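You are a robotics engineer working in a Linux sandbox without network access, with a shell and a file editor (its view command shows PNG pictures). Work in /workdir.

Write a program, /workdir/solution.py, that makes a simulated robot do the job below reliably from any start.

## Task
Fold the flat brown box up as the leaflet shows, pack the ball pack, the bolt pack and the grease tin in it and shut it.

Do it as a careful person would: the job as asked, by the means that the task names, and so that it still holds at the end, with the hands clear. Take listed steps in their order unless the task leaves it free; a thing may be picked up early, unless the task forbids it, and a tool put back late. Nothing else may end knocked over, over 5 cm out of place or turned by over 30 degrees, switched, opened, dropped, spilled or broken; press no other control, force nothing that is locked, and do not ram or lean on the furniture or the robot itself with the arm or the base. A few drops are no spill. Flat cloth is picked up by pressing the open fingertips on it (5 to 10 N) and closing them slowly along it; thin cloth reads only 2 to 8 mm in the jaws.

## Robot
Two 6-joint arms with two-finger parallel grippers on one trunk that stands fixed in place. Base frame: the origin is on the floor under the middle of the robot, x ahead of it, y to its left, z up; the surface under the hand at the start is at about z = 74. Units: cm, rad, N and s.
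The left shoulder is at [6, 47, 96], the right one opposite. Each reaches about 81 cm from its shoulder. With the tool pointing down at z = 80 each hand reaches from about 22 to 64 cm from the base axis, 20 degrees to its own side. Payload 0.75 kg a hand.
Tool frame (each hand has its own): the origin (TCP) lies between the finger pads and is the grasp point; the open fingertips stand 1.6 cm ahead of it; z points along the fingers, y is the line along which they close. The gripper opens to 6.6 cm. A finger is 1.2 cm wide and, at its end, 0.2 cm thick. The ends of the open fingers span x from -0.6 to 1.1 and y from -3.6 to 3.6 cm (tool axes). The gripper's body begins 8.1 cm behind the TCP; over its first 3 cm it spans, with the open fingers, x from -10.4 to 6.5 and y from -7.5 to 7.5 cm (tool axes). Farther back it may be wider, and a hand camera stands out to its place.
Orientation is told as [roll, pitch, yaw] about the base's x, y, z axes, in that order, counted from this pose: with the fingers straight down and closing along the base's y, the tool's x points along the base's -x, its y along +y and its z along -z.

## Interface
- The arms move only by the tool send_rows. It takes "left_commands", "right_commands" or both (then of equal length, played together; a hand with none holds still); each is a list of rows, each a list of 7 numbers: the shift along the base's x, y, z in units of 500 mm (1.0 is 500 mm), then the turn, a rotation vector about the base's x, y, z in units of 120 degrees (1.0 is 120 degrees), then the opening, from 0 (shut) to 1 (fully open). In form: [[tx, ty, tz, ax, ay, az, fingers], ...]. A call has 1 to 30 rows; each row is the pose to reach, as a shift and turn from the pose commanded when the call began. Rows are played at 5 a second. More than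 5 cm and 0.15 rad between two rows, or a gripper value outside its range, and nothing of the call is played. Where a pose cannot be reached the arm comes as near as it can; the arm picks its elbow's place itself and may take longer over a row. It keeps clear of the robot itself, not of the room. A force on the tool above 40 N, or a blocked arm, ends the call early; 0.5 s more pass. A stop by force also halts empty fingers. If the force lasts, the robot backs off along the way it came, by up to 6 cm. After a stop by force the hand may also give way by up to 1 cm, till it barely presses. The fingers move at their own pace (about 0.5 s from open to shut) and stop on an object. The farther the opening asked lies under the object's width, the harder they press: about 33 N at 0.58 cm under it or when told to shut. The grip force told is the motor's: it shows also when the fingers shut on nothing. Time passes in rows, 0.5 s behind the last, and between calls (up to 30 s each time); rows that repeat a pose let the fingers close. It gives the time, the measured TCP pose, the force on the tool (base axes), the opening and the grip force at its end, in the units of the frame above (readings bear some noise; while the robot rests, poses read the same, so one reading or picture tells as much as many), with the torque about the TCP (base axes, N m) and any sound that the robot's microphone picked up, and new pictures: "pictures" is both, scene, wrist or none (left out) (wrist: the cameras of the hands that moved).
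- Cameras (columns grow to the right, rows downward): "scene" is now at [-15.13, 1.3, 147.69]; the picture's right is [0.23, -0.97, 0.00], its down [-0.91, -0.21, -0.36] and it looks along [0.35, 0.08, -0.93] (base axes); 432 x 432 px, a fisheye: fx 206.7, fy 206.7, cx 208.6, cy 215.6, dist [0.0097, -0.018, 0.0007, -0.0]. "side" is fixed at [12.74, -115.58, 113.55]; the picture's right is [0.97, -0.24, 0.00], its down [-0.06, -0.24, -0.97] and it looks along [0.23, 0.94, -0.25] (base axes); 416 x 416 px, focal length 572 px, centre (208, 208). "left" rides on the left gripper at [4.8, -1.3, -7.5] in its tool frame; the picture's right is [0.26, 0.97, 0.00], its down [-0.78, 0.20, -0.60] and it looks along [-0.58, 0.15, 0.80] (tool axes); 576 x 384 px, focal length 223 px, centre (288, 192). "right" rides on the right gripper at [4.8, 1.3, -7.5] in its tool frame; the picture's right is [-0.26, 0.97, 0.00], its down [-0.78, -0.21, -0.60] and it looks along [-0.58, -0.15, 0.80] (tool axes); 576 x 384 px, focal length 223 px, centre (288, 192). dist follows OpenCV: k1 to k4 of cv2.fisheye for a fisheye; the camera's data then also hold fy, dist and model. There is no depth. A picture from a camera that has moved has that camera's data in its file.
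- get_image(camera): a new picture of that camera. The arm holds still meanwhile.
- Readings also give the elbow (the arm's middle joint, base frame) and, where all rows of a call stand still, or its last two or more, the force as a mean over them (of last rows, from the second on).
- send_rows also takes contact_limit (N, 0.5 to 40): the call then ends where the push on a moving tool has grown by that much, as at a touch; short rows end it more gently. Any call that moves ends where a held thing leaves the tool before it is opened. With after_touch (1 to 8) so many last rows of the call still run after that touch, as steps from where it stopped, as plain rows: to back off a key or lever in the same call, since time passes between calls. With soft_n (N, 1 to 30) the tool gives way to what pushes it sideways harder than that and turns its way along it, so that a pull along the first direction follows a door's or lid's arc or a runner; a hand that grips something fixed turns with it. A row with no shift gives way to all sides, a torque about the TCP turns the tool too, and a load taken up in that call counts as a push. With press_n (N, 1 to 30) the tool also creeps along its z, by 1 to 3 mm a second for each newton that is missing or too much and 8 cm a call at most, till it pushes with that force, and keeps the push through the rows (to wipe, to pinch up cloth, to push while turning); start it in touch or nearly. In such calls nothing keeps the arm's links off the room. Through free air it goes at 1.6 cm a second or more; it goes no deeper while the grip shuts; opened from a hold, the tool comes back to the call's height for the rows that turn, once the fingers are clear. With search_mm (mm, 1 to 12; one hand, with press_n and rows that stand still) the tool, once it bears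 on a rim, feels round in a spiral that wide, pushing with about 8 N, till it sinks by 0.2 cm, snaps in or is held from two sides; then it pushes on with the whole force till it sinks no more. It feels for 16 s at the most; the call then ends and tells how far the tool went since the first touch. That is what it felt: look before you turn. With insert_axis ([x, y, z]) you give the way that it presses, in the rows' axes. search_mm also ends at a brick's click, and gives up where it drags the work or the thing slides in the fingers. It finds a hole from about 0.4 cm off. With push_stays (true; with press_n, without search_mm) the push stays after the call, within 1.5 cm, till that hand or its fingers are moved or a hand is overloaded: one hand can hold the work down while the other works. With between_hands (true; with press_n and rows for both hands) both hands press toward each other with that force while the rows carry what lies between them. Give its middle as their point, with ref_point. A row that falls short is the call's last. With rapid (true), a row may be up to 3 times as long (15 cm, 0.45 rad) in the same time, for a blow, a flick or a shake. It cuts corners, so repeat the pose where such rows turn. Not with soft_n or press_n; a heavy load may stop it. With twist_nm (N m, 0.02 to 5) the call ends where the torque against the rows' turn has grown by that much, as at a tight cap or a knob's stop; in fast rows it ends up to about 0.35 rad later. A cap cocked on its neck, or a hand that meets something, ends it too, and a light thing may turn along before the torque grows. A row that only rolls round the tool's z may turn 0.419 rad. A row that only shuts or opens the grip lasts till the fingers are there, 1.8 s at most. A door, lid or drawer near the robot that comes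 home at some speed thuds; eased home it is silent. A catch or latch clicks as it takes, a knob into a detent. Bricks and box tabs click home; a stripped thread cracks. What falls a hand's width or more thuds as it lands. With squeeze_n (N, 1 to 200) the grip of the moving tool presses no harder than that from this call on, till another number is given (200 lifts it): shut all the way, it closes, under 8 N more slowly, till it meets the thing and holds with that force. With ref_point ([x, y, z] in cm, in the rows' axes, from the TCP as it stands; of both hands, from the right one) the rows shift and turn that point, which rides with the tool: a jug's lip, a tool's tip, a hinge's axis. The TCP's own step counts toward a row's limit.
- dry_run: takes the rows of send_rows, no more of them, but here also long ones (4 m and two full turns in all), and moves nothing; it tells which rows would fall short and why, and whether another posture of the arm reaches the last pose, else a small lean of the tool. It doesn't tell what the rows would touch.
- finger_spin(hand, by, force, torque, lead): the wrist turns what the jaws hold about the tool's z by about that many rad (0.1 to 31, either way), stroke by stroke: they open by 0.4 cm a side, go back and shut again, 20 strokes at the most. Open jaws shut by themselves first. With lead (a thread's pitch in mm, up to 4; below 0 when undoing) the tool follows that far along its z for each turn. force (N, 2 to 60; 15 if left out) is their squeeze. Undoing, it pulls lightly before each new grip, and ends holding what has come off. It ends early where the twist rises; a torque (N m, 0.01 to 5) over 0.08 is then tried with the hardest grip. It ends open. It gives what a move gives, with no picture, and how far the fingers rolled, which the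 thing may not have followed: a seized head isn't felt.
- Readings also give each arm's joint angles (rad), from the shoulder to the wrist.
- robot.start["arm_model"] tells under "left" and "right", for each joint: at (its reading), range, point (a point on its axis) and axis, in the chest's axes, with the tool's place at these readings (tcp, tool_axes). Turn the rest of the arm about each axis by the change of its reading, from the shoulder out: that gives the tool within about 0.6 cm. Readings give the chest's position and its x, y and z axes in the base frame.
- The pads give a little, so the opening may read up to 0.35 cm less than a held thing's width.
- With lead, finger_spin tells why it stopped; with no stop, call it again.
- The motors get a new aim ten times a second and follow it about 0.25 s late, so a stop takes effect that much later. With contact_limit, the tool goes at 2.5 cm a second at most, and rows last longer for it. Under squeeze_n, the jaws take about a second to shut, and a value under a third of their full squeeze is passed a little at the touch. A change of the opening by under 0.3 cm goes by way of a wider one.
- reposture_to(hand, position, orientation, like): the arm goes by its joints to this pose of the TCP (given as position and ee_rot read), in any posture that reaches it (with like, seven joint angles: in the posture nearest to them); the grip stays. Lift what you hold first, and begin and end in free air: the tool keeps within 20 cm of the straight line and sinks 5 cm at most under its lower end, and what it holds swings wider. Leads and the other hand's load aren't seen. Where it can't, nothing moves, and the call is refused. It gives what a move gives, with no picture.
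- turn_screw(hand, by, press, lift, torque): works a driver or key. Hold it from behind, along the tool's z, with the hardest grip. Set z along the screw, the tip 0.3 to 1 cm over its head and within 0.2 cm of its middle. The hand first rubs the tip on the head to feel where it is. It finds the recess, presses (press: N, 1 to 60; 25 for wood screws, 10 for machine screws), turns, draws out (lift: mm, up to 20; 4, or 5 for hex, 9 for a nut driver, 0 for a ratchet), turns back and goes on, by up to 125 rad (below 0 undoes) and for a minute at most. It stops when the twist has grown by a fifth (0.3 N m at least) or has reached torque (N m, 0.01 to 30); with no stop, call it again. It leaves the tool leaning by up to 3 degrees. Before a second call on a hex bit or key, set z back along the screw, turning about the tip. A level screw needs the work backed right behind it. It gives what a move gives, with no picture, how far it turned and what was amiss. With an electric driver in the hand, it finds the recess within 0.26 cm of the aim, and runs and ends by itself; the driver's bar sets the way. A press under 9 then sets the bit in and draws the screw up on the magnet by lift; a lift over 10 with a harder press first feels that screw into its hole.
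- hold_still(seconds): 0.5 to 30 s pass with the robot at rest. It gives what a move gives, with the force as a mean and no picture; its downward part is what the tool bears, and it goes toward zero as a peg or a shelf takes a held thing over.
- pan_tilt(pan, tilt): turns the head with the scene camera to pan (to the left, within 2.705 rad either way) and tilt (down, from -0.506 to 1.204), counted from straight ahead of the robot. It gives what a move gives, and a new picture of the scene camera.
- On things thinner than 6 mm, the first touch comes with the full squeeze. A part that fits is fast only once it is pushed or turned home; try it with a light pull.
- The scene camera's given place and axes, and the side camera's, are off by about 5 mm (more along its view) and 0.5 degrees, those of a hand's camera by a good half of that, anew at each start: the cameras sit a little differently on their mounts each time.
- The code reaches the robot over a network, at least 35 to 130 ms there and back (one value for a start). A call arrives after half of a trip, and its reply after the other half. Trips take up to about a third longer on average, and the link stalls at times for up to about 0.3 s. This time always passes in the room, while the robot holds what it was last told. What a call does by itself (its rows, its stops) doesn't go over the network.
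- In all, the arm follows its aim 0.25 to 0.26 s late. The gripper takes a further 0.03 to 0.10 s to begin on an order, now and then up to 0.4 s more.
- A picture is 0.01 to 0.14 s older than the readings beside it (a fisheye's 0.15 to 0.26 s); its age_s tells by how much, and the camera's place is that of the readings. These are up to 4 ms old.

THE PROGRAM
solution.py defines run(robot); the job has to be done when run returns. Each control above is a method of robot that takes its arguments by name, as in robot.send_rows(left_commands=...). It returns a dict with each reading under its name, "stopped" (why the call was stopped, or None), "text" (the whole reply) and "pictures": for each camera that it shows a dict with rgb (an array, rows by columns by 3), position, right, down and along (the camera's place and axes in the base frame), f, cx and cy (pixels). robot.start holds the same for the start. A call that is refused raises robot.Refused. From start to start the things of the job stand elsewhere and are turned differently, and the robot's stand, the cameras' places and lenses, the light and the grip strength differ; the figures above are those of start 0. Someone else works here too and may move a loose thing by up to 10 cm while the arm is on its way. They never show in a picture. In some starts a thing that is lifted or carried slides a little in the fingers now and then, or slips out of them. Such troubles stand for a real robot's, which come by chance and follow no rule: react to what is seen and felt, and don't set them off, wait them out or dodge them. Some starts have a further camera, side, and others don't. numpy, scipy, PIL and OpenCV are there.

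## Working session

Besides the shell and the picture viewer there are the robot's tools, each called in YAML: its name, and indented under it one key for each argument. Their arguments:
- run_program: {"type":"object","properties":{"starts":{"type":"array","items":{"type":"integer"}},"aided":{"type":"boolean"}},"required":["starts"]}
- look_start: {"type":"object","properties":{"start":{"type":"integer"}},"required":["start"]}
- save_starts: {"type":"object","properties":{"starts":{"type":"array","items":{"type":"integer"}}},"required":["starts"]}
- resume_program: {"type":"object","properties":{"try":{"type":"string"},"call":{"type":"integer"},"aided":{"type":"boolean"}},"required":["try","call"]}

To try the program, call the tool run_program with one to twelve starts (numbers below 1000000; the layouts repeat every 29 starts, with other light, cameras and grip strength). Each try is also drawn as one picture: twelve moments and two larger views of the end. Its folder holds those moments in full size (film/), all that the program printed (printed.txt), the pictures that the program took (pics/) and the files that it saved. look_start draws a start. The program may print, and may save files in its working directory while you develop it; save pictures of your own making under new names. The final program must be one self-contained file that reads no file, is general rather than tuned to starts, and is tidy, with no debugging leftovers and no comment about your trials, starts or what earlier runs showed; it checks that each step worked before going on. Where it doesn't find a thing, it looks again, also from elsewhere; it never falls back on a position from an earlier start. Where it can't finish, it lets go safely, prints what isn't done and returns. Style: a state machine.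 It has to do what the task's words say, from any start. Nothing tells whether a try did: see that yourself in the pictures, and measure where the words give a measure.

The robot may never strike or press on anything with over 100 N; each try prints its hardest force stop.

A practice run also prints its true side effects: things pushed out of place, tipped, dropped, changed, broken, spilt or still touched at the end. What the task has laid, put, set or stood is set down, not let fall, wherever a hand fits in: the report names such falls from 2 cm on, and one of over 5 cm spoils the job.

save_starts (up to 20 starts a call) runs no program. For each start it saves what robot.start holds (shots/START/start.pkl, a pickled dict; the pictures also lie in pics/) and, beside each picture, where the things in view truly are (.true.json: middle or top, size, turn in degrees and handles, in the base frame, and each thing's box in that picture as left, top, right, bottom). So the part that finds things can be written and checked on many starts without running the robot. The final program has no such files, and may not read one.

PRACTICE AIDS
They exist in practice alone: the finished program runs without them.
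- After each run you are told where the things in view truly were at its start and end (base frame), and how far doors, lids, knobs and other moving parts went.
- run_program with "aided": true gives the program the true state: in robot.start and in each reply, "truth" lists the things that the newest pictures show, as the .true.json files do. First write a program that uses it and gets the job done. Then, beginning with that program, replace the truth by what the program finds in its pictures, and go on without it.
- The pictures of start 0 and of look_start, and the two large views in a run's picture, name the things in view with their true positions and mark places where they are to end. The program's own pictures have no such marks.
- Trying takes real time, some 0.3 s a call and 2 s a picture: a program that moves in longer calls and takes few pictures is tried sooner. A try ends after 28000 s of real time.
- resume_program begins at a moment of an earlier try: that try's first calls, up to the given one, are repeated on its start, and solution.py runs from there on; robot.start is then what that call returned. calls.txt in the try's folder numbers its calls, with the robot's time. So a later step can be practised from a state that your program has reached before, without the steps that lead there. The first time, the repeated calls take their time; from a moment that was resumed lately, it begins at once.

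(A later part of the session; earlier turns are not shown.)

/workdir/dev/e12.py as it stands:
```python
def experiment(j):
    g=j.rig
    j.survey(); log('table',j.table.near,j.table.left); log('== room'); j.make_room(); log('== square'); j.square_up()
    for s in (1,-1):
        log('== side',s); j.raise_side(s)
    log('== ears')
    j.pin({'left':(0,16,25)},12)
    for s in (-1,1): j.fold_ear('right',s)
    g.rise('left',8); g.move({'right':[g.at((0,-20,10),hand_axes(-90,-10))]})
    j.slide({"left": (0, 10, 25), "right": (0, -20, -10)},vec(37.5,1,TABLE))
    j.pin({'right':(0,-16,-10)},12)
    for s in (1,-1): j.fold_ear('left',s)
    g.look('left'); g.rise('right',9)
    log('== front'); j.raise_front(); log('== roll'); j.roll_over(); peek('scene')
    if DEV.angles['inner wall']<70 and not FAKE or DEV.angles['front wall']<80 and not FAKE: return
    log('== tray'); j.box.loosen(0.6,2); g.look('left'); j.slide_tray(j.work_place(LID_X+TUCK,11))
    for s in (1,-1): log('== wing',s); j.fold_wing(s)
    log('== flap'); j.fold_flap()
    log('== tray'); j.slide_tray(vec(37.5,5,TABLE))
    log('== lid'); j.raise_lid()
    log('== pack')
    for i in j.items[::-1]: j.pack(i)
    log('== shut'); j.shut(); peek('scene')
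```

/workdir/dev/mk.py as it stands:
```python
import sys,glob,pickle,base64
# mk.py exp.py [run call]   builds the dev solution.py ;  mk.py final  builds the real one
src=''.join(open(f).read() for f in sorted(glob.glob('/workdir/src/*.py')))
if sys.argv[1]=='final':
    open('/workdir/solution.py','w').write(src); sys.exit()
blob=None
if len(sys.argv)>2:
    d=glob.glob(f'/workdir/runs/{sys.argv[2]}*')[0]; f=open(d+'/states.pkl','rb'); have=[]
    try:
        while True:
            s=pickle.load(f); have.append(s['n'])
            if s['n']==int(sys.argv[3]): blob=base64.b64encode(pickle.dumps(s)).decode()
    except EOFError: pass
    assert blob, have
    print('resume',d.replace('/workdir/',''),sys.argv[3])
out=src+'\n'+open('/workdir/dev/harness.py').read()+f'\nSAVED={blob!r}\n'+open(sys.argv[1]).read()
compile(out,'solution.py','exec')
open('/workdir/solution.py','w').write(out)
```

```bash
cd /workdir; cat src/a_geom.py src/b_arm.py src/d_rig.py src/e_items.py
```

```text
import cv2
import numpy as np
from scipy.ndimage import map_coordinates
from scipy.spatial.transform import Rotation

TABLE = 74.0
HANDS = ("left", "right")
X, Y, Z = np.eye(3)


# ---------------------------------------------------------------- geometry (cm)

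def vec(*values):
    return np.array(values, float)


def unit(v):
    return v / np.maximum(np.linalg.norm(v, axis=-1, keepdims=True), 1e-9)


def spin(axis, angle):
    """Rotation matrix about a unit axis, in radians."""
    x, y, z = axis
    k = np.array([[0, -z, y], [z, 0, -x], [-y, x, 0]], float)
    return np.eye(3) + np.sin(angle) * k + (1 - np.cos(angle)) * k @ k


def turn(axis, degrees):
    return spin(axis, np.radians(degrees))


def rotvec(matrix):
    return Rotation.from_matrix(matrix).as_rotvec()


def matrix(vector):
    return Rotation.from_rotvec(vector).as_matrix()


def polar(radius, degrees):
    return radius * np.cos(np.radians(degrees)), radius * np.sin(np.radians(degrees))


# ---------------------------------------------------------------- the blank
# Box frame: origin on the table under the middle of the box floor, y toward the
# front wall, x toward the far side wall. Outlines run anticlockwise on the flat blank.

CARD = 0.28
SIDE_X, SIDE_Y, END_Y, WALL = 8.65, 7.8, 8.15, 5.3
LID_X, LID_Y, FLAP_Y, INNER_END = 8.17, -13.45, -28.75, 19.2


def mirror_x(outline):
    return [(-x, y) for x, y in reversed(outline)]


def mirror_y(outline):
    return [(x, -y) for x, y in reversed(outline)]


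def symmetric(half):
    return half + mirror_x(half)


SIDE = [(SIDE_X, -SIDE_Y), (13.95, -SIDE_Y), (13.95, SIDE_Y), (SIDE_X, SIDE_Y)]
EAR = [(8.95, SIDE_Y), (13.75, SIDE_Y), (13.75, 11.9), (12.75, 13.75), (8.95, 13.75)]
WING = [(LID_X, -27.8), (12.45, -26.3), (12.45, -19.2), (11.6, -16.9), (10.35, -15.2), (9.2, -14.25), (LID_X, -14.0)]
PANELS = {  # name: parent, a point on the crease, the crease's axis, outline
    "floor": (None, (0, 0), X, symmetric([(SIDE_X, -END_Y), (SIDE_X, END_Y)])),
    "far side": ("floor", (SIDE_X, 0), -Y, SIDE),
    "near side": ("floor", (-SIDE_X, 0), Y, mirror_x(SIDE)),
    "far front ear": ("far side", (0, SIDE_Y), X, EAR),
    "near front ear": ("near side", (0, SIDE_Y), X, mirror_x(EAR)),
    "far back ear": ("far side", (0, -SIDE_Y), -X, mirror_y(EAR)),
    "near back ear": ("near side", (0, -SIDE_Y), -X, mirror_x(mirror_y(EAR))),
    "front wall": ("floor", (0, END_Y), X, symmetric([(SIDE_X, END_Y), (SIDE_X, 13.45)])),
    "wall top": ("front wall", (0, 13.45), X, symmetric([(8.3, 13.45), (8.3, 14.15)])),
    "inner wall": ("wall top", (0, 14.15), X, symmetric([(8.22, 14.15), (8.22, INNER_END)])),
    "back wall": ("floor", (0, -END_Y), -X, symmetric([(SIDE_X, LID_Y), (SIDE_X, -END_Y)])),
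    "lid": ("back wall", (0, LID_Y), -X, symmetric([(LID_X, FLAP_Y), (LID_X, LID_Y)])),
    "far wing": ("lid", (LID_X, 0), -Y, WING),
    "near wing": ("lid", (-LID_X, 0), Y, mirror_x(WING)),
    "flap": ("lid", (0, FLAP_Y), -X, symmetric([(6.5, -33.05), (7.6, FLAP_Y)])),
}
NAMES = list(PANELS)
CREASES = NAMES[1:]
END_NAMES = {1: "far", -1: "near"}
OUTLINES = [np.array([(x, y, 0) for x, y in PANELS[name][3]], float) for name in NAMES]


def carries(crease, panel):
    """Whether the panel moves when that crease is folded."""
    return panel is not None and (panel == crease or carries(crease, PANELS[panel][0]))


def edge_samples(spacing=0.5):
    """Points along all panel edges: the point, its outward normal and its panel's number."""
    found = []
    for number, outline in enumerate(OUTLINES):
        for a, b in zip(outline, np.roll(outline, -1, 0)):
            count = int(np.linalg.norm(b - a) / spacing)
            found += [(a + (b - a) * (k + 0.5) / count, np.cross(unit(b - a), Z), number) for k in range(count)]
    return [np.array(column) for column in zip(*found)]


def face_samples(spacing=0.6):
    """Points spread over all panels: the point and its panel's number."""
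    found = [(vec(x, y, 0), number) for number, outline in enumerate(OUTLINES)
             for x in np.arange(*np.sort(outline[:, 0])[[0, -1]], spacing) for y in np.arange(*np.sort(outline[:, 1])[[0, -1]], spacing)
             if cv2.pointPolygonTest(outline[:, :2].astype(np.float32), (float(x), float(y)), True) > 0.4]
    return [np.array(column) for column in zip(*found)]


EDGE_POINTS, EDGE_NORMALS, EDGE_PANELS = edge_samples()
FACE_POINTS, FACE_PANELS = face_samples()
CARRIES = np.array([[carries(crease, panel) for crease in CREASES] for panel in NAMES])


def panel_poses(place, angles):
    """Rotations and shifts that take the flat panels to the base frame."""
    rotations, shifts = [spin(Z, place[2])], [vec(place[0], place[1], TABLE + CARD / 2)]
    for name, angle in zip(CREASES, angles):
        parent, point, axis, _ = PANELS[name]
        k, fold, point = NAMES.index(parent), spin(axis, angle), vec(*point, 0)
        rotations.append(rotations[k] @ fold)
        shifts.append(shifts[k] + rotations[k] @ (point - fold @ point))
    return np.array(rotations), np.array(shifts)


def first_card(poses, eye, targets):
    """How far each ray from the eye goes till it meets card; 1 is the way to its target."""
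    nearest = np.full(len(targets), np.inf)
    for rotation, shift, outline in zip(*poses, OUTLINES):
        start, rays = (eye - shift) @ rotation, (targets - eye) @ rotation
        way = -start[2] / np.where(np.abs(rays[:, 2]) < 1e-9, 1e-9, rays[:, 2])
        offset = (start + way[:, None] * rays)[:, None] - outline
        sides = np.roll(outline, -1, 0) - outline
        inside = (sides[:, 0] * offset[..., 1] >= sides[:, 1] * offset[..., 0]).all(1)
        nearest = np.where(inside & (way > 0), np.minimum(nearest, way), nearest)
    return nearest


# ---------------------------------------------------------------- the arms

UPPER_ARM, FOREARM, HAND = vec(6, 0, 30), vec(0, 0, 30), vec(0, 0, 20)
TOOL_DOWN = np.diag([-1.0, 1.0, -1.0])
TIP = vec(0.38, 0, 1.55)  # between the fingertips, tool frame
OPEN = 6.6
FRICTION_LAG = vec(0.0053, 0.0115, 0.007, 0.002, 0.0013, 0.004)  # rad; the shoulder's goes with its load
SAG = vec(0, 0.0054, 0.001, 0, 0.004, 0)  # rad per N m of the hand's weight
STIFFNESS = vec(80, 250, 200, 25, 120, 25)  # N m per rad


class Goal:
    """Where a hand's fingertips are to be, how wide, and the force they are to exert."""

    def __init__(self, tip, rotation, width, push=(0, 0, 0)):
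        self.tip, self.rotation, self.width, self.push = vec(*tip), rotation, width, vec(*push)

    def toward(self, other, part):
        rotation = matrix(part * rotvec(other.rotation @ self.rotation.T)) @ self.rotation
        return Goal(self.tip + part * (other.tip - self.tip), rotation,
                    self.width + part * (other.width - self.width), self.push + part * (other.push - self.push))


class Arm:
    """Turns goals into rows, making up for the joints' offsets, friction, sag and softness."""

    def __init__(self, name, reading):
        self.name = name
        self.side = 1 if name == "left" else -1
        self.offsets, self.stretch = np.zeros(6), np.zeros(3)
        self.lag, self.load = FRICTION_LAG, np.ones(6)
        self.doubt = np.diag(np.square(np.r_[np.zeros(6), 0.2 * FRICTION_LAG]))
        self.read(reading)
        self.goal = Goal(*self.true_tip(), min(self.width, OPEN))
        self.restart()

    def forward(self, q):
        """TCP, tool axes, Jacobian and joint places."""
        roll = -self.side * Z
        point, rotation, axes, points = vec(6, 47 * self.side, 96), np.eye(3), [], []
        for axis, angle, link in zip((roll, Y, Y, roll, Y, roll), q, (0 * Z, UPPER_ARM, FOREARM, 0 * Z, 0 * Z, HAND)):
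            axes.append(rotation @ axis)
            points.append(point)
            rotation = rotation @ spin(axis, angle)
            point = point + rotation @ link
        axes, points = np.array(axes), np.array(points)
        return point, rotation, np.vstack([np.cross(axes, point - points).T, axes.T]), points

    def inverse(self, point, rotation, q):
        scale = vec(1, 1, 1, 20, 20, 20)
        for _ in range(25):
            at, axes, jacobian, _ = self.forward(q)
            error = scale * np.r_[point - at, rotvec(rotation @ axes.T)]
            if np.linalg.norm(error) < 0.003:
                break
            jacobian = scale[:, None] * jacobian
            step = np.linalg.solve(jacobian.T @ jacobian + 0.5 * np.eye(6), jacobian.T @ error)
            q = q + step * min(1, 0.3 / max(np.abs(step).max(), 1e-9))
            q[2] = max(q[2], 0.3)
        return q

    def read(self, reading):
        self.position = vec(*reading[self.name + "_position"])
        self.axes = Rotation.from_euler("xyz", reading[self.name + "_ee_rot"]).as_matrix() @ TOOL_DOWN
        self.width = reading[self.name + "_grip_width"]
        self.force = vec(*reading[self.name + "_ft_force"])
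        self.q = self.inverse(self.position, self.axes, np.delete(reading[self.name + "_joint angles"], 2))

    def restart(self):
        """Takes the command to be what holds the arm where it stands."""
        self.command = Goal(*self.forward(self.q - self.give(self.q, 0 * Z)[0])[:2], self.goal.width)
        self.goal = Goal(*self.true_tip(), self.goal.width)
        self.wanted = self.learnt_at = self.q
        self.lead, self.bias = np.zeros(6), np.zeros(6)
        self.doubt[:6, :6] += np.diag(np.square([0.5] * 3 + [0.015] * 3))

    def true_tip(self, q=None):
        point, rotation = self.forward((self.q if q is None else q) + self.offsets)[:2]
        return point + rotation @ (self.stretch + TIP), rotation

    def reach(self, tip, rotation):
        """How far the wrist would be from the shoulder."""
        return np.linalg.norm(tip - rotation @ (TIP + HAND) - vec(6, 47 * self.side, 96))

    def present(self):
        """The last goal, as it stands with what is now known of the arm."""
        return Goal(*self.true_tip(self.wanted), self.goal.width, self.goal.push)

    def give(self, q, push):
        """How far the joints sink under the hand's weight, and yield to a push of the fingertips."""
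        _, rotation, jacobian, _ = self.forward(q)

        def torque(lever, force):
            return jacobian.T @ np.r_[force, np.cross(rotation @ lever, force)] / 100

        return SAG * torque(-12 * Z, -9 * Z), -torque(TIP, push) / STIFFNESS

    def aim(self, goal):
        """The command that takes the arm on to this goal."""
        true = self.inverse(goal.tip - goal.rotation @ (self.stretch + TIP), goal.rotation, self.wanted + self.offsets)
        q = true - self.offsets
        self.lead = np.clip(self.lead + 6 * (q - self.wanted) / FRICTION_LAG, -1, 1)
        self.wanted, self.goal = q, goal
        point, rotation, jacobian, _ = self.forward(q)
        sag, strain = self.give(q, goal.push)
        self.load[1] = max(abs(sag[1] + 0.6 * strain[1]) / 0.022, 0.25)
        twist = jacobian @ (self.lead * self.load * self.lag - sag - strain) - self.bias
        return Goal(point + twist[:3], matrix(twist[3:]) @ rotation, goal.width)

    def rows(self, commands):
        origin, self.command = self.command, commands[-1]
        return [[float(v) for v in (*(c.tip - origin.tip) / 50, *rotvec(c.rotation @ origin.rotation.T) / np.radians(120),
                                    np.clip(c.width / OPEN, 0, 1))] for c in commands]

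    def learn(self):
        """After a move through free air: learns the command's bias and the joints' lag from where the arm came to rest."""
        point, rotation, jacobian, _ = self.forward(self.wanted)
        error = np.r_[self.position - point, rotvec(self.axes @ rotation.T)]
        drift = 0.6 + 2 * np.linalg.norm(self.q - self.learnt_at)
        self.doubt[:6, :6] += np.diag(np.square(drift * vec(0.08, 0.08, 0.08, 0.003, 0.003, 0.003)))
        stuck = jacobian * self.lag * np.where(np.abs(self.lead) < 1, 0.7, 0.15)
        effect = np.c_[np.eye(6), -jacobian * self.lead * self.load]
        noise = stuck @ stuck.T + np.diag(np.square([0.03] * 3 + [0.002] * 3))
        spread = effect @ self.doubt @ effect.T + noise
        gain = self.doubt @ effect.T @ np.linalg.inv(spread) / max(error @ np.linalg.solve(spread, error) / 12, 1)
        self.bias, self.lag = self.bias + gain[:6] @ error, np.clip(self.lag + gain[6:] @ error, 0, 2 * FRICTION_LAG)
        self.doubt = self.doubt - gain @ effect @ self.doubt
        self.wanted = self.learnt_at = self.q

    def spheres(self):
        """Balls that cover the arm, as rows of x, y, z and radius."""
        point, rotation, _, joints = self.forward(self.q + self.offsets)
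        chain = [(joints[1], joints[2], 5.0), (joints[2], joints[4], 4.5), (joints[4], point - 10 * rotation[:, 2], 4.5)]
        balls = [(*(a + (b - a) * t), radius) for a, b, radius in chain for t in np.linspace(0, 1, 8)]
        half = self.width / 2
        parts = [(0, y, -8.5, 3.2) for y in (-6, -3, 0, 3, 6)] + [(-8.5, 0, -12, 3.8), (-5, 0, -13, 2.5), (5, 0, -8, 2.5)]
        parts += [(0.2, s * (half + out), z, radius) for s in (-1, 1)
                  for out, z, radius in ((0.2, 0.8, 1.1), (0.6, -0.8, 1.7), (1.1, -2.6, 2.4), (1.5, -4.8, 3.2))]
        return np.array(balls + [(*(point + rotation @ (self.stretch + part[:3])), part[3]) for part in np.array(parts)])


# ---------------------------------------------------------------- moving and looking

class Trouble(Exception):
    """A step did not go as planned."""


def hand_axes(yaw, toward_y=0, toward_x=0):
    """A hand pointing down, turned by yaw, with its body then leaning toward +y and +x (degrees)."""
    return turn(Y, toward_x) @ turn(X, -toward_y) @ turn(Z, yaw) @ TOOL_DOWN


def item_axes(yaw, lean):
    """A hand pointing down and turned by yaw, leaning about the line of its jaws toward its camera."""
    return turn(Z, yaw) @ hand_axes(0, 0, -lean)


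def divide(moments, step, swing, settle=False):
    """Fills in between the moments, each a goal for every hand, so that no hand goes farther than a step or a swing."""
    filled = []
    for before, after in zip(moments, moments[1:]):
        count = int(np.ceil(max(max(np.linalg.norm(b.tip - a.tip) / step, np.linalg.norm(rotvec(b.rotation @ a.rotation.T)) / swing, 1e-3)
                                for a, b in zip(before, after))))
        filled += [[a.toward(b, (n + 1) / count) for a, b in zip(before, after)] for n in range(count)]
        if settle and count > 2:
            filled.append(after)
    return filled


class Rig:
    """Both arms, the cameras and what is known of the box."""

    def __init__(self, robot):
        self.robot = robot
        self.arms = {hand: Arm(hand, robot.start) for hand in HANDS}
        self.box = Tracker(self.arms)

    def at(self, tip, rotation, width=OPEN, push=(0, 0, 0)):
        """A goal given in the box's frame."""
        axes = self.box.axes
        return Goal(self.box.origin + axes @ tip, axes @ rotation, width, axes @ push)

    def tip(self, hand):
        """Where a hand's fingertips are, in the box's frame."""
        return (self.arms[hand].true_tip()[0] - self.box.origin) @ self.box.axes

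    def take(self, reply):
        for arm in self.arms.values():
            arm.read(reply)
        return reply

    def move(self, paths, step=3.5, rest=0, free=False, pictures="none", **options):
        """Plays each hand's list of goals, together. Free moves end in the air, where the arm's lag can be learnt."""
        arms = [self.arms[hand] for hand in paths]
        count = max(map(len, paths.values()))
        corners = [[path[min(k, len(path) - 1)] for path in paths.values()] for k in range(count)]
        goals = divide([[arm.present() for arm in arms]] + corners, step, 0.125, free)
        aims = [[arm.aim(goal) for arm, goal in zip(arms, moment)] for moment in goals + goals[-1:] * rest]
        commands = divide([[arm.command for arm in arms]] + aims, 4.9, 0.147)
        length = len(commands)
        for first in range(0, length, 30):
            rows = {arm.name + "_commands": arm.rows(track) for arm, track in zip(arms, zip(*commands[first:first + 30]))}
            reply = self.take(self.robot.send_rows(**rows, **options, pictures=pictures if first + 30 >= length else "none"))
            if reply["stopped"]:
                for hand in paths:
                    self.arms[hand].restart()
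                raise Trouble(reply["stopped"])
        if free:
            for hand in paths:
                self.arms[hand].learn()
        return reply

    def grip(self, hand, width):
        goal = self.arms[hand].present()
        self.move({hand: [Goal(goal.tip, goal.rotation, width, goal.push)]}, rest=2)

    def rise(self, *hands_and_height):
        """The hands stop pushing and go straight up."""
        *hands, height = hands_and_height
        starts = {hand: self.arms[hand].present() for hand in hands}
        self.move({hand: [Goal(start.tip + up * Z, start.rotation, start.width) for up in (0, 0.7, height)] for hand, start in starts.items()},
                  rest=1, free=True)

    def wait(self, seconds):
        self.take(self.robot.hold_still(seconds=seconds))

    def view(self, camera):
        return View(camera, self.robot.get_image(camera=camera)["pictures"][camera], self.arms)

    def look(self, camera):
        """Brings what is known of the box up to date. Returns whether the picture agreed with it."""
        share, count = self.box.update(self.view(camera))
        return share >= 0.5 and count >= 20


# ---------------------------------------------------------------- seeing the table and the things to pack

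ITEM_HEIGHT, GRIP_HEIGHT = 2.0, 0.6


class Item:
    """A thing to pack: its top is a rim of one colour round a white label."""

    def __init__(self, name, tint, size, label, berth):
        self.name, self.tint, self.size, self.label, self.berth = name, tint, vec(*size), vec(*label), vec(*berth, CARD)
        self.round = size[0] == size[1]
        self.centre, self.yaw = None, 0.0

    def template(self, cell, yaw):
        """Weights that reward colour on the rim and punish it on the label and round the thing."""
        steps = np.arange(-int(5 / cell), int(5 / cell) + 1) * cell
        local = np.stack(np.meshgrid(steps, steps, indexing="ij"), -1) @ turn(Z, yaw)[:2, :2]

        def beyond(size):
            return np.linalg.norm(local, axis=-1) - size[0] / 2 if self.round else (np.abs(local) - size / 2).max(-1)

        label, body = beyond(self.label), beyond(self.size)
        parts = ((label > 0) & (body < 0), 1), ((label < 0) & (label > -1), -1), ((body > 1.0) & (body < 2.0), -0.9)
        return sum(weight * part / part.sum() for part, weight in parts).astype(np.float32)

    def find(self, camera, middle, span, floor=0.0):
        """Searches a square of the table, or of the box's floor. Returns whether the thing shows there."""
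        cell = 0.15 if span > 10 else 0.1
        xs, ys = (middle[k] + np.arange(-span - 5, span + 5, cell) for k in (0, 1))
        plan = camera.plan_view(xs, ys, TABLE + floor + ITEM_HEIGHT).astype(np.float32)
        logs = np.log(plan + 25)
        table = (plan.max(2) > 70) & (brownness(plan) < 0.3)
        if table.any():
            logs -= np.median(logs[table], 0)
        colour = np.clip(self.tint(*np.moveaxis(logs, 2, 0)), 0, None) * (plan.max(2) > 35)
        evidence = np.tanh(colour / 0.25).astype(np.float32)
        best = enough = 0.19
        for yaw in [0] if self.round else np.arange(-90, 90, 4):
            template = self.template(cell, yaw)
            _, score, _, (column, row) = cv2.minMaxLoc(cv2.matchTemplate(evidence, template, cv2.TM_CCORR))
            if score > best:
                best, self.yaw = score, float(yaw)
                self.centre = vec(xs[row + len(template) // 2], ys[column + len(template) // 2], TABLE + floor)
        return best > enough


def things_to_pack():
    return [Item("ball pack", lambda r, g, b: np.minimum(b - g, (b - r) / 2), (5.4, 3.8), (4.65, 3.1), (-3.0, 2.7)),
            Item("bolt pack", lambda r, g, b: g - np.maximum(r, b), (5.6, 3.4), (4.85, 2.75), (3.1, 2.7)),
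            Item("grease tin", lambda r, g, b: (r - g - 1.5 * np.abs(g - b)) / 2, (5.4, 5.4), (3.8, 3.8), (0, -3.5))]


class Table:
    """The table's near and left edges, and where it is bare, from a picture of the scene."""

    CELL = 0.4

    def __init__(self, camera):
        self.xs, self.ys = np.arange(14, 70, self.CELL), np.arange(-2, 56, self.CELL)
        plan = cv2.GaussianBlur(camera.plan_view(self.xs, self.ys, TABLE).astype(np.float32), (0, 0), 0.8)
        plan /= np.median(plan[(self.xs > 33) & (self.xs < 58)][:, (self.ys > 18) & (self.ys < 32)])
        along_x, along_y = (np.abs(np.roll(plan, 2, k) - np.roll(plan, -2, k)).max(2) for k in (0, 1))
        self.left = self.first_edge(self.ys, np.percentile(along_y[(self.xs > 33) & (self.xs < 58)], 40, 0), self.ys > 25)
        stretch = (self.ys > self.left - 24) & (self.ys < self.left - 2)
        self.near = self.first_edge(self.xs[::-1], np.percentile(along_x[:, stretch], 40, 1)[::-1], self.xs[::-1] < 38)
        self.room = cv2.distanceTransform((np.hypot(along_x, along_y) < 0.25).astype(np.uint8), cv2.DIST_L2, 5) * self.CELL

    @staticmethod
    def first_edge(places, steps, allowed):
        for k in np.flatnonzero(allowed[:-4]):
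            if steps[k] > 0.07 and steps[k] == steps[k:k + 4].max():
                return places[k]
        raise Trouble("an edge of the table doesn't show")

    def bare_spots(self, radius):
        """Points of the table that have nothing within that radius."""
        x, y = np.meshgrid(self.xs, self.ys, indexing="ij")
        bare = (self.room > radius) & (x > self.near + radius) & (y < self.left - radius)
        return np.c_[x[bare], y[bare], np.full(bare.sum(), TABLE)]
```

```bash
cd /workdir; cat src/c_track.py
```

```text
# ---------------------------------------------------------------- seeing the box

class Camera:
    """A picture with its camera's place."""

    def __init__(self, picture):
        self.picture = picture
        self.eye = vec(*picture["position"])
        self.axes = np.column_stack([picture[key] for key in ("right", "down", "along")])
        self.f = picture["f"]

    def move(self, pivot, rotation, shift):
        self.eye, self.axes = pivot + rotation @ (self.eye - pivot) + shift, rotation @ self.axes

    def project(self, points):
        """Pixel columns and rows, counted from the middle of the first pixel."""
        local, p = (points - self.eye) @ self.axes, self.picture
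        if p.get("model") == "fisheye":
            radius = np.maximum(np.hypot(local[..., 0], local[..., 1]), 1e-9)
            angle = np.arctan2(radius, local[..., 2])
            scale = angle * np.polyval([*p["dist"][::-1], 1], angle ** 2) / radius
        else:
            scale = 1 / np.maximum(local[..., 2], 0.05)
        return local[..., :2] * scale[..., None] * (p["f"], p.get("fy", p["f"])) + (p["cx"] - 0.5, p["cy"] - 0.5)

    def plan_view(self, xs, ys, height):
        """The picture as it would look from above on a level plane; rows go with x, columns with y."""
        points = np.stack(np.broadcast_arrays(xs[:, None], ys[None], height), -1)
        pixels = self.project(points).astype(np.float32)
        return cv2.remap(self.picture["rgb"], pixels[..., 0], pixels[..., 1], cv2.INTER_LINEAR)


def brownness(rgb):
    rgb = rgb.astype(np.float32) + 10
    return np.log(rgb[..., 0] / rgb[..., 2])


class View:
    """A picture's feature maps, with the state of the arms when it was taken."""

    def __init__(self, name, picture, arms):
        self.name, self.picture = name, picture
        smooth = cv2.GaussianBlur(picture["rgb"].astype(np.float32), (0, 0), 0.6)
        self.brown, self.light = brownness(smooth), np.log(smooth.mean(2) + 10)
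        self.covered = np.zeros(self.brown.shape, np.uint8)
        self.blockers = np.vstack([arm.spheres() for hand, arm in arms.items() if hand != name])
        if name in arms:
            arm = self.arm = arms[name]
            self.q, self.width = arm.q, arm.width
            self.cover_fingers()

    def cover_fingers(self):
        camera = Camera(self.picture)
        point, rotation = self.arm.forward(self.q)[:2]
        for s in (-1, 1):
            corners = vec(*[(x, s * (self.width / 2 + y), z) for x, y, z in FINGER])
            hull = cv2.convexHull(np.clip(camera.project(point + corners @ rotation.T), -3000, 3000).astype(np.int32))
            cv2.fillConvexPoly(self.covered, hull, 1)
        self.covered = cv2.dilate(self.covered, np.ones((15, 15), np.uint8))

    def shows(self, camera, points):
        """Which points lie in the picture with no arm before them."""
        distance = np.linalg.norm(points - camera.eye, axis=1, keepdims=True)
        balls = self.blockers[:, :3] - camera.eye
        ahead = (points - camera.eye) / distance @ balls.T
        along = np.clip(ahead, 0, distance)
        clear = ((balls ** 2).sum(1) - 2 * along * ahead + along ** 2 > self.blockers[:, 3] ** 2).all(1)
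        pixels = camera.project(points)
        return clear & ((pixels > 2) & (pixels < vec(*self.brown.shape[::-1]) - 3)).all(1)

    def profiles(self, image, pixels, normals, offsets, order=1, outside=np.nan):
        at = pixels[:, None] + offsets[None, :, None] * normals[:, None]
        return map_coordinates(image, [at[..., 1], at[..., 0]], order=order, cval=outside)

    def steps(self, image, pixels, normals, reach):
        """How much the image falls across each normal, at offsets within the reach; NaN where it is covered."""
        offsets = np.arange(-reach - 1.5, reach + 1.6, 0.5)
        values = self.profiles(image, pixels, normals, offsets)
        values[self.profiles(self.covered, pixels, normals, offsets, 0, 1) > 0] = np.nan
        return values[:, :-6] - values[:, 6:], offsets[3:-3]


FINGER = [(x, y, z) for z, xs, ys in ((1.55, (-0.15, 0.9), (0, 0.15)), (-3.0, (-2.2, 2.2), (0.3, 2.35)),
                                      (-4.7, (-2.9, 2.9), (0.4, 2.7))) for x in xs for y in ys]
FINGER_EDGES = [((0.88, 0, 1.55), (-0.12, 0, 1.55)), ((-0.12, 0, 1.55), (-0.72, 0.1, 0.05)),
                ((0.88, 0.1, 1.55), (1.18, 0.83, 0.05))]


def peaks(strength, offsets):
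    """The place and height of each profile's highest peak."""
    strength = np.nan_to_num(strength)
    best, height = strength.argmax(1), strength.max(1)
    near = np.abs(np.arange(len(offsets)) - best[:, None]) < 5
    weight = np.clip(strength - 0.5 * height[:, None], 0, None) * near
    inside = (best > 0) & (best < len(offsets) - 1)
    return (weight * offsets).sum(1) / np.maximum(weight.sum(1), 1e-9), height * inside


class Tracker:
    """Kalman filter over the box's place and creases and the errors of the arms and cameras."""

    PLACE, ANGLES, SCENE, JITTER = slice(0, 3), slice(3, 17), slice(17, 23), slice(47, 53)
    JOINTS = {"left": slice(23, 29), "right": slice(35, 41)}
    STRETCH = {"left": slice(29, 32), "right": slice(41, 44)}
    MOUNT = {"left": slice(32, 35), "right": slice(44, 47)}

    def __init__(self, arms):
        self.arms = arms
        self.x = np.zeros(53)
        self.x[0] = 40
        self.half_brown = {}  # for each camera, the shade between card and table
        arm = [0.02, 0.015, 0.015, 0.05, 0.04, 0.04] + [0.15, 0.15, 0.4] + [0.3] * 3
        self.cov = np.diag(np.square([2, 2, 0.1] + [0.002] * 14 + [0.5] * 3 + [0.01] * 3 + 2 * arm + [0.1] * 6))

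    @property
    def origin(self):
        return vec(self.x[0], self.x[1], TABLE)

    @property
    def axes(self):
        return spin(Z, self.x[2])

    def angle(self, crease):
        return np.degrees(self.x[3 + CREASES.index(crease)])

    def poses(self, supposed=()):
        """The panels' poses, with some creases supposed to stand at other angles."""
        angles = [np.radians(supposed[name]) if name in supposed else angle for name, angle in zip(CREASES, self.x[self.ANGLES])]
        return panel_poses(self.x[self.PLACE], angles)

    def point(self, panel, flat, supposed=()):
        """Where a point of the flat blank is, in the box's frame."""
        rotations, shifts = self.poses(supposed)
        return (rotations[NAMES.index(panel)] @ flat + shifts[NAMES.index(panel)] - self.origin) @ self.axes

    def reset(self, index, value, spread):
        self.x[index] = value
        self.cov[index, :] = self.cov[:, index] = 0
        self.cov[index, index] = spread ** 2

    def expect(self, crease, degrees, spread):
        self.reset(3 + CREASES.index(crease), np.radians(degrees), np.radians(spread))

    def loosen(self, shift, degrees):
        """The box may have moved by about that much."""
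        self.cov[self.PLACE, self.PLACE] += np.diag(np.square([shift, shift, np.radians(degrees)]))

    def camera(self, view):
        """The view's camera at its true place, and the twist (about the origin) that each state gives it."""
        camera, x = Camera(view.picture), self.x
        twists = np.zeros((len(x), 6))

        def free(part, pivot):
            camera.move(pivot, matrix(x[part][3:]), x[part][:3])
            twists[part] = np.block([[np.eye(3), np.zeros((3, 3))], [np.cross(pivot, np.eye(3)), np.eye(3)]])

        if view.name == "scene":
            free(self.SCENE, camera.eye)
            return camera, twists
        hand = view.name
        read, read_axes = view.arm.forward(view.q)[:2]
        true, axes, jacobian, joints = view.arm.forward(view.q + x[self.JOINTS[hand]])
        camera.move(read, axes @ read_axes.T, true - read + axes @ (x[self.STRETCH[hand]] + x[self.MOUNT[hand]]))
        twists[self.JOINTS[hand]] = np.c_[np.cross(joints, jacobian[3:].T), jacobian[3:].T]
        twists[self.STRETCH[hand], :3] = twists[self.MOUNT[hand], :3] = axes.T
        free(self.JITTER, true)
        return camera, twists

    def edges(self, view, camera, poses):
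        """The card's edges that the camera can see: points, panels, pixels, outward normals, and whether card lies behind."""
        rotations, shifts = poses[0][EDGE_PANELS], poses[1][EDGE_PANELS]
        points = np.einsum("nij,nj->ni", rotations, EDGE_POINTS) + shifts
        outward, face = np.einsum("nij,nj->ni", rotations, EDGE_NORMALS), rotations[:, :, 2]
        distance = np.linalg.norm(points - camera.eye, axis=1, keepdims=True)
        sight = (points - camera.eye) / distance
        across = unit(np.cross(np.cross(face, outward), sight))
        across *= np.sign((across * outward).sum(1, keepdims=True))
        seen = np.abs((face * sight).sum(1)) > 0.12
        seen &= first_card(poses, camera.eye, points - 0.05 * outward) > 1 - 0.5 / distance[:, 0]
        points = points + face * np.sign((across * face).sum(1, keepdims=True)) * CARD / 2
        beyond = first_card(poses, camera.eye, points + across * np.maximum(3 * distance / camera.f, 0.3))
        seen &= beyond > 1 + 1.0 / distance[:, 0]
        seen &= view.shows(camera, points)
        pixels = camera.project(points)
        tangent = camera.project(points + 0.05 * np.cross(face, outward)) - pixels
        normals = unit(tangent[:, ::-1] * (1, -1))
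        normals *= np.sign((normals * (camera.project(points + 0.05 * across) - pixels)).sum(1, keepdims=True))
        return points[seen], EDGE_PANELS[seen], pixels[seen], normals[seen], np.isfinite(beyond[seen])

    def sensitivity(self, camera, twists, poses, points, panels, normals):
        """Pixels that each edge point moves along its normal, per unit of each state."""
        pixels = camera.project(points)
        slope = np.stack([((camera.project(points + 0.01 * e) - pixels) * normals).sum(1) / 0.01 for e in np.eye(3)], 1)
        twists = -twists
        twists[0, :3], twists[1, :3], twists[2] = X, Y, np.r_[np.cross(self.origin, Z), Z]
        for k, name in enumerate(CREASES, 1):
            axis, point = poses[0][k] @ PANELS[name][2], poses[0][k] @ vec(*PANELS[name][1], 0) + poses[1][k]
            twists[2 + k] = np.r_[np.cross(point, axis), axis]
        rates = np.c_[slope, np.cross(points, slope)] @ twists.T
        rates[:, self.ANGLES] *= CARRIES[panels]
        return rates, np.linalg.norm(slope, axis=1)

    def update(self, view):
        """Fits the model to the card's outline. Returns the share of the expected outline that was found, and its count."""
        for k, spread in zip(range(47, 53), [0.1] * 3 + [0.005] * 3):
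            self.reset(k, 0, spread)
        prior, precision = self.x.copy(), np.linalg.inv(self.cov)
        cov, share, count = self.cov, 0.0, 0
        for shrink in (1, 0.7, 0.45, 0.3, 0.18, 0.1, 0, 0):
            (camera, twists), poses = self.camera(view), self.poses()
            points, panels, pixels, normals, on_card = self.edges(view, camera, poses)
            points, panels, pixels, normals = (a[~on_card] for a in (points, panels, pixels, normals))
            if len(points) < 10:
                break
            rates, scale = self.sensitivity(camera, twists, poses, points, panels, normals)
            reach = np.clip(3 * shrink * np.sqrt(((rates @ self.cov) * rates).sum(1)), 2 + 0.2 * scale, 45)
            steps, offsets = view.steps(view.brown, pixels, normals, np.ceil(reach.max()))
            shown = np.isfinite(steps[:, len(offsets) // 2])
            miss, height = peaks(steps * np.clip(1.5 - np.abs(offsets) / reach[:, None], 0, 1), offsets)
            found = shown & (height > 0.12)
            noise = np.hypot(0.5, 0.12 * scale)
            tolerance = np.maximum(noise, reach / 4)
            state = self.x
            for _ in range(5):
                residual = miss - rates @ (state - self.x)
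                weight = found / (1 + (residual / tolerance) ** 2) ** 2 / (2 * np.hypot(noise, shrink * reach / 4)) ** 2
                cov = np.linalg.inv(precision + rates.T @ (weight[:, None] * rates))
                state = prior + cov @ rates.T @ (weight * (miss + rates @ (self.x - prior)))
            self.x = state
            count = int((found & (np.abs(residual) < 2 * noise)).sum())
            share = count / max(shown.sum(), 1)
        if share < 0.5 or count < 20:
            self.x = prior
        else:
            self.cov = (cov + cov.T) / 2
            self.half_brown[view.name] = np.median(view.profiles(view.brown, pixels + miss[:, None] * normals, normals, np.zeros(1))[found])
        for hand, arm in self.arms.items():
            arm.offsets, arm.stretch = self.x[self.JOINTS[hand]].copy(), self.x[self.STRETCH[hand]].copy()
        return share, count

    def favours(self, view, first, second):
        """Of the places where two sets of crease angles would look different, the share that looks like the first."""
        camera, guesses = self.camera(view)[0], [self.poses(first), self.poses(second)]
        panels = FACE_PANELS[CARRIES[FACE_PANELS][:, [CREASES.index(name) for name in {**first, **second}]].any(1)]
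        points = np.vstack([np.einsum("nij,nj->ni", rotations[panels], FACE_POINTS[np.isin(FACE_PANELS, panels)]) + shifts[panels]
                            for rotations, shifts in guesses])
        points = points[view.shows(camera, points)]
        columns, rows = np.round(camera.project(points)).astype(int).T
        card = [np.isfinite(first_card(poses, camera.eye, points)) for poses in guesses]
        telling = (card[0] != card[1]) & (view.covered[rows, columns] == 0)
        agrees = (view.brown[rows, columns] > self.half_brown[view.name]) == card[0]
        return (agrees[telling].sum() + 3) / (telling.sum() + 6)

    def find_mount(self, view):
        """Finds how a hand's camera sits on its mount from where the open fingertips show."""
        point, rotation = view.arm.forward(view.q)[:2]
        ends = vec(*[[(x, s * (view.width / 2 + y), z) for x, y, z in edge] for s in (-1, 1) for edge in FINGER_EDGES])
        parts = np.linspace(0.2, 0.8, 7)[:, None, None]
        points = (ends[:, 0] + parts * (ends[:, 1] - ends[:, 0])).reshape(-1, 3)
        tangents = np.tile(ends[:, 1] - ends[:, 0], (len(parts), 1))
        middles = np.c_[np.full(len(points), 0.3), np.sign(points[:, 1]) * (view.width / 2 + 0.4), np.zeros(len(points))]
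        camera, shift = Camera(view.picture), np.zeros(3)

        def pixels(local):
            return camera.project(point + (local - shift) @ rotation.T)

        for reach in (14, 8, 4, 3):
            at = pixels(points)
            normals = unit((pixels(points + 0.05 * tangents) - at)[:, ::-1] * (1, -1))
            normals *= np.sign((normals * (at - pixels(middles))).sum(1, keepdims=True))
            offsets = np.arange(-reach - 1, reach + 1.1, 0.5)
            values = np.exp(view.profiles(view.light, at, normals, offsets))
            miss, height = peaks(values[:, 4:] - values[:, :-4], offsets[2:-2])
            rates = np.stack([((pixels(points - 0.01 * e) - at) * normals).sum(1) / 0.01 for e in np.eye(3)], 1)
            step = np.zeros(3)
            for _ in range(5):
                weight = (height > 15) / (1 + ((miss - rates @ step) / (reach / 3)) ** 2)
                step = np.linalg.solve(rates.T @ (weight[:, None] * rates) + 10 * np.eye(3), rates.T @ (weight * miss) - 10 * shift)
            shift = shift + step
        if np.mean((height > 15) & (np.abs(miss) < 1.5)) < 0.6:
            return False
        for k, value in enumerate(shift):
            self.reset(self.MOUNT[view.name].start + k, value, 0.05)
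        return True

    def search(self, view, turns):
        """Searches the table for the box's shape, turned by these angles. Returns how well it matches, from 0 to 1."""
        cell, span = 0.5, 36
        camera = self.camera(view)[0]
        xs, ys = np.arange(25 - span, 60 + span, cell), np.arange(-35 - span, 20 + span, cell)
        plan = camera.plan_view(xs, ys, TABLE + CARD)
        brown = brownness(plan)
        table = (xs[:, None] > 25) & (xs[:, None] < 65) & (np.abs(ys + 10) < 40) & (plan.max(2) > 70)
        low, high = np.percentile(brown[table], (25, 94))
        evidence = np.clip((brown - (low + high) / 2) / (high - low + 1e-6) * 4, -1, 1) * (plan.max(2) > 70) * (xs[:, None] > 23)
        best = (-1, None)
        for yaw in self.x[2] + np.radians(turns):
            shape = np.zeros((int(2 * span / cell) + 1,) * 2, np.float32)
            for rotation, shift, outline in zip(*panel_poses((*self.x[:2], yaw), self.x[self.ANGLES]), OUTLINES):
                rays = outline @ rotation.T + shift - camera.eye
                shadow = camera.eye + rays * (TABLE + CARD / 2 - camera.eye[2]) / rays[:, 2:]
                cv2.fillConvexPoly(shape, np.round(((shadow - self.origin)[:, 1::-1] + span) / cell).astype(np.int32), 1)
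            shape = 2 * shape - cv2.dilate(shape, np.ones((9, 9), np.uint8))
            _, score, _, (column, row) = cv2.minMaxLoc(cv2.matchTemplate(evidence.astype(np.float32), shape, cv2.TM_CCORR))
            score /= np.abs(shape).sum()
            if score > best[0]:
                best = (score, (xs[row] + span, ys[column] + span, yaw))
        self.x[self.PLACE] = best[1]
        self.loosen(1.0, 3)
        return best[0]
```

```bash
cd /workdir; sed -i "s/if DEV.angles\['inner wall'\]<70 and not FAKE or DEV.angles\['front wall'\]<80 and not FAKE: return/if not FAKE and (DEV.angles['inner wall']<70 or DEV.angles['front wall']<80): return/" dev/e12.py; python3 dev/mk.py dev/e12.py && python3 dev/fake.py 2 | cut -c1-200 | tail -70
```

```text
== room
== square
== side 1
WARN 62 gap=1.7
WARN 64 gap=1.8
== side -1
WARN 70 left box far side=1.3
WARN 71 left box far side=1.3
WARN 73 left box far side=1.3 right q5=23
WARN 74 left box far side=1.3
WARN 76 left box far side=1.3
WARN 77 left box far side=1.3
WARN 79 left box far side=1.3 right q5=23
WARN 80 left box far side=1.3
WARN 82 left box far side=1.3
WARN 83 left box far side=1.3 gap=1.3
WARN 85 gap=1.6 left box far side=1.3
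WARN 87 left box far side=1.3
== ears
WARN 135 left joints=[ 59.  23. 107.  -1.  50. 169.]
WARN 137 left joints=[ 59.  27. 107.  -1.  45. 169.]
WARN 138 left joints=[ 59.  27. 107.  -1.  45. 169.]
== front
WARN 166 gap=2.4
== roll
WARN 174 left box inner wall=1.0
WARN 175 left box inner wall=0.8
WARN 176 left box inner wall=0.8
WARN 177 left box inner wall=0.8
== tray
== wing 1
WARN 205 gap=2.3
WARN 206 gap=2.0
WARN 208 gap=2.0
== wing -1
WARN 215 right q5=22
WARN 217 right q5=20
WARN 218 right q5=20 gap=1.7
WARN 220 gap=1.7
WARN 221 right q5=22
WARN 223 right q5=20
WARN 224 right q5=20 gap=2.0
WARN 226 gap=0.7
WARN 227 right q5=18 gap=1.9
WARN 229 gap=2.0 right q5=19
WARN 231 gap=2.5
== flap
WARN 232 gap=2.0
WARN 239 gap=1.4
WARN 241 gap=1.5
WARN 245 gap=1.8
WARN 247 gap=0.1
WARN 248 gap=1.3
WARN 250 gap=1.4
== tray
== lid
== pack
WARN 275 left box flap=0.5
WARN 276 left box flap=0.8 left box lid=1.1
WARN 277 left box lid=1.1
WARN 278 left box lid=1.1 left box flap=0.5
== shut
WARN 296 right box lid=0.7 right box flap=0.2
WARN 297 right box flap=1.1
WARN 308 gap=2.5
WARN 310 gap=2.5
WARN 312 gap=2.5
END 313 t=651 est[37.5 5.0] 0.0 FS=90 NS=90 FFE=90 NFE=90 FBE=84 NBE=84 FW=90 WT=90 IW=90 BW=52 lid=5 FW=90 NW=90 flap=98
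```

```bash
cd /workdir; cat dev/fake.py; echo ----; cat dev/clear.py | head -80
```

```text
# runs solution.py against an ideal kinematic robot (no vision, no checks): code slips, reach, joint limits, clearances
import pickle,sys,os,numpy as np,tempfile,json,glob
from scipy.spatial import cKDTree
from scipy.spatial.transform import Rotation
N=sys.argv[1] if len(sys.argv)>1 else '2'
S=pickle.load(open(f'/workdir/shots/{N}/start.pkl','rb'))
T={x['name']:x for x in json.load(open(glob.glob(f'/workdir/shots/{N}/pics/*scene.true.json')[0]))['things']}
src=open('/workdir/solution.py').read(); os.chdir(tempfile.mkdtemp()); g={'__name__':'solution'}; exec(compile(src,'solution.py','exec'),g)
vec,matrix,TIP=g['vec'],g['matrix'],g['TIP']
def grid(x,y,h,d=0.9):
    G=np.meshgrid(*[np.linspace(a,b,max(2,int((b-a)/d)+1)) for a,b in (x,y,h)]); return np.stack([G[0].ravel(),G[1].ravel(),1.55-G[2].ravel()],1)
BODY=np.vstack([grid((-2.5,2.5),(-7.6,7.6),(8.7,11.2)),grid((4,6.2),(-2.5,2.5),(8.6,10.8)),grid((-11.5,-3),(-2.3,2.3),(11.5,15.5)),grid((-3,3),(-3,3),(11,24))])
def cloud(w):
    P=[BODY]
    for h in np.arange(0,8.7,0.8):
        t=min(h/6.2,1)
        for s in (-1,1): P.append(grid((-0.15-2.7*t,0.9+1.95*t),sorted((s*(w/2+0.4*t),s*(w/2+0.2+2.5*t))),(h,h)))
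    return np.vstack(P)
LO=np.array([-3.05,-1.81,0.25,-3.05,-1.83,-3.05]); HI=np.array([3.05,1.22,3.1,3.05,2.2,3.05])
class R:
    class Refused(Exception): pass
    start=S; t=0
    def __init__(s):
        s.A={h:g['Arm'](h,S) for h in g['HANDS']}; s.P={h:[a.command.tip,a.command.rotation,a.q,6.6] for h,a in s.A.items()}; s.saved()
    def saved(s):
        if g['SAVED']:
            import base64
            for h,d in pickle.loads(base64.b64decode(g['SAVED']))['arms'].items(): s.P[h]=[d['command'][1]['tip'],d['command'][1]['rotation'],d['q'],6.6]
    def __getattr__(s,n):
        def f(**k):
            O={h:list(p) for h,p in s.P.items()}; warn={}; rows=[k.get(h+'_commands') for h in O]; cnt=max(len(r or []) for r in rows)
            s.t+=cnt*0.2+0.6+k.get('seconds',0)
            for i in range(cnt):
                for h,r in zip(O,rows):
                    if not r: continue
                    a=np.vstack([np.zeros(7),r]); assert len(r)<=30 and np.linalg.norm(np.diff(a[:,:3],axis=0),axis=1).max()<0.1
                    p=O[h][0]+50*np.array(r[i][:3]); Rm=matrix(np.radians(120)*np.array(r[i][3:6]))@O[h][1]; q=s.A[h].inverse(p,Rm,s.P[h][2]); s.P[h]=[p,Rm,q,r[i][6]*6.6]
                    reach=np.linalg.norm(p-20*Rm[:,2]-vec(6,47*s.A[h].side,96))
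                    if reach>58.5: warn[h+' reach']=max(warn.get(h+' reach',0),round(reach,1))
                    if (q<LO+0.1).any() or (q>HI-0.1).any(): warn[h+' joints']=np.round(np.degrees(q))
                    if abs(q[4])<0.4: warn[h+' q5']=min(warn.get(h+' q5',99),round(abs(np.degrees(q[4]))))
                if i%2==0 or i==cnt-1:
                    C={h:p[0]+cloud(p[3])@p[1].T for h,p in s.P.items()}
                    gap=cKDTree(C['left']).query(C['right'])[0].min()
                    if gap<2.5: warn['gap']=min(warn.get('gap',9),round(gap,1))
                    for h,P in C.items():
                        pl=np.min(np.hypot(np.maximum(P[:,0]-18,0),np.maximum(P[:,2]-83.3,0))); low=P[:len(BODY),2].min()-74
                        if pl<1.5: warn[h+' plate']=min(warn.get(h+' plate',9),round(pl,1))
                        B=g['DEV'].job.box; Rr,Sh=B.poses(); pts=np.vstack([np.einsum('nij,nj->ni',Rr[k],p)+Sh[k] for p,k in((g['FACE_POINTS'],g['FACE_PANELS']),(g['EDGE_POINTS'],g['EDGE_PANELS']))])
                        d,ix=cKDTree(pts).query(P[:len(BODY)])
                        if d.min()<1.5: warn[h+' box '+g['NAMES'][np.r_[g['FACE_PANELS'],g['EDGE_PANELS']][ix[d.argmin()]]]]=round(d.min(),1)
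                        if low<2.8: warn[h+' low']=min(warn.get(h+' low',9),round(low,1))
            if warn: g['log']('WARN',g['DEV'].n+1,*[f'{k}={v}' for k,v in warn.items()])
            r=dict(S); r['text']=''; r['stopped']=None; r['clock']=s.t
            for h,(p,Rm,q,w) in s.P.items():
                r[h+'_position']=p; r[h+'_ee_rot']=Rotation.from_matrix(Rm@g['TOOL_DOWN']).as_euler('xyz'); r[h+'_joint angles']=np.insert(q,2,0)
                r[h+'_grip_width']=w if w>0.1 else HELD[0]
            return r
        return f
g['Arm'].give=lambda s,q,p:(np.zeros(6),np.zeros(6))
HELD=[0.28]; g['Arm'].learn=lambda s:None; g['require']=lambda c,o:None
g['Tracker'].update=lambda s,v:(1,100); g['Tracker'].favours=lambda s,*a:1; g['Tracker'].find_mount=lambda s,v:True
_s=g['Tracker'].search
def search(s,v,t): return _s(s,v,t) if len(t)>60 else 1
g['Tracker'].search=search
def find(s,*a,**k):
    if s.centre is None: s.centre=vec(*T[s.name]['centre'][:2],74); s.yaw=T[s.name]['yaw']
    HELD[0]=s.size[int(not g['DEV'].job.grip_for(s)[2])]; return True
g['Item'].find=find
_aim=g['Arm'].aim
def aim(s,goal): s.lag=np.zeros(6); return _aim(s,goal)
g['Arm'].aim=aim
g['FAKE']=True; g['Hinge'].angle=lambda s:180
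g['run'](R()); t=open('log.txt').read(); i=t.find('Traceback')
print(t if len(sys.argv)>2 else '\n'.join(l for l in t.split('\n') if l.startswith(('WARN','==','END'))))
if i>=0: print(t[i:])
----
# offline pose checks: reach, wrist, clearance between the hands, to the plate and table
import pickle,glob
from scipy.spatial import cKDTree
exec(''.join(open(f).read() for f in sorted(glob.glob('/workdir/src/[a-d]*.py'))))
S=pickle.load(open('/workdir/shots/10/start.pkl','rb')); ARMS={h:Arm(h,S) for h in HANDS}
def grid(x,y,h,d=0.6):
    g=np.meshgrid(*[np.linspace(a,b,max(2,int((b-a)/d)+1)) for a,b in (x,y,h)]); return np.stack([g[0].ravel(),g[1].ravel(),1.55-g[2].ravel()],1)
def cloud(w):
    P=[grid((-2.5,2.5),(-7.6,7.6),(8.7,11.2)),grid((4,6.2),(-2.5,2.5),(8.6,10.8)),grid((-11.5,-3),(-2.3,2.3),(11.5,15.5)),grid((-3,3),(-3,3),(11,24))]
    for h in np.arange(0,8.7,0.4):
        t=min(h/6.2,1); 
        for s in (-1,1):
            P.append(grid((-0.15-2.7*t,0.9+1.95*t),sorted((s*(w/2+0.4*t),s*(w/2+0.2+2.5*t))),(h,h),0.4))
    return np.vstack(P)
def world(g): return g.tip+(cloud(g.width)-TIP)@g.rotation.T
def check(tag,place,**goals):
    o=tag; C={}
    for h,(tip,R,*w) in goals.items():
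        g=Goal(vec(*place,TABLE)+tip,R,w[0] if w else OPEN); a=ARMS[h]; q=vec(0.9,0.6,1.2,0,1.2,0.9)
        for k in range(1,11):
            s=Goal(a.forward(vec(0.9,0.6,1.2,0,1.2,0.9))[0],TOOL_DOWN,OPEN).toward(g,k/10); q=a.inverse(s.tip-s.rotation@TIP,s.rotation,q)
        at,_,_,J=a.forward(q); C[h]=P=world(g)
        plate=np.min(np.hypot(np.maximum(P[:,0]-18,0),np.maximum(P[:,2]-83.3,0)))
        o+=f" |{h[0]} reach{np.linalg.norm(J[4]-J[0]):.0f} err{np.linalg.norm(at-g.tip+R@TIP):.1f} q{np.round(np.degrees(q[3:])).astype(int)} plate{plate:.1f} low{np.sort(P[np.linalg.norm(P-g.tip,axis=1)>8,2])[0]-TABLE:.1f}"
    if len(C)==2: o+=f" | gap {cKDTree(C['left']).query(C['right'])[0].min():.1f}"
    print(o)
if __name__=='__main__':
    H=hand_axes
    for yl in (-90,90):
      for yr in (-90,90):
        check(f'far pry {yl} {yr}',(38.5,-5),left=(vec(-1,6,0),H(yl,30)),right=(vec(11,-4,0),H(yr,-20)))
        check(f'far over {yl} {yr}',(38.5,-5),left=(vec(-1,6,0),H(yl,30)),right=(vec(2,-4,0.6),H(yr,-20)))
    check('near pry',(39.3,-5),left=(vec(1,6,0),H(-90,30)),right=(vec(-11.2,-4,0),H(90,-20,-3)))
    check('near pry',(39.3,-5),left=(vec(1,6,0),H(-90,30)),right=(vec(-11.2,-4,0),H(-90,-20,-3)))
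```

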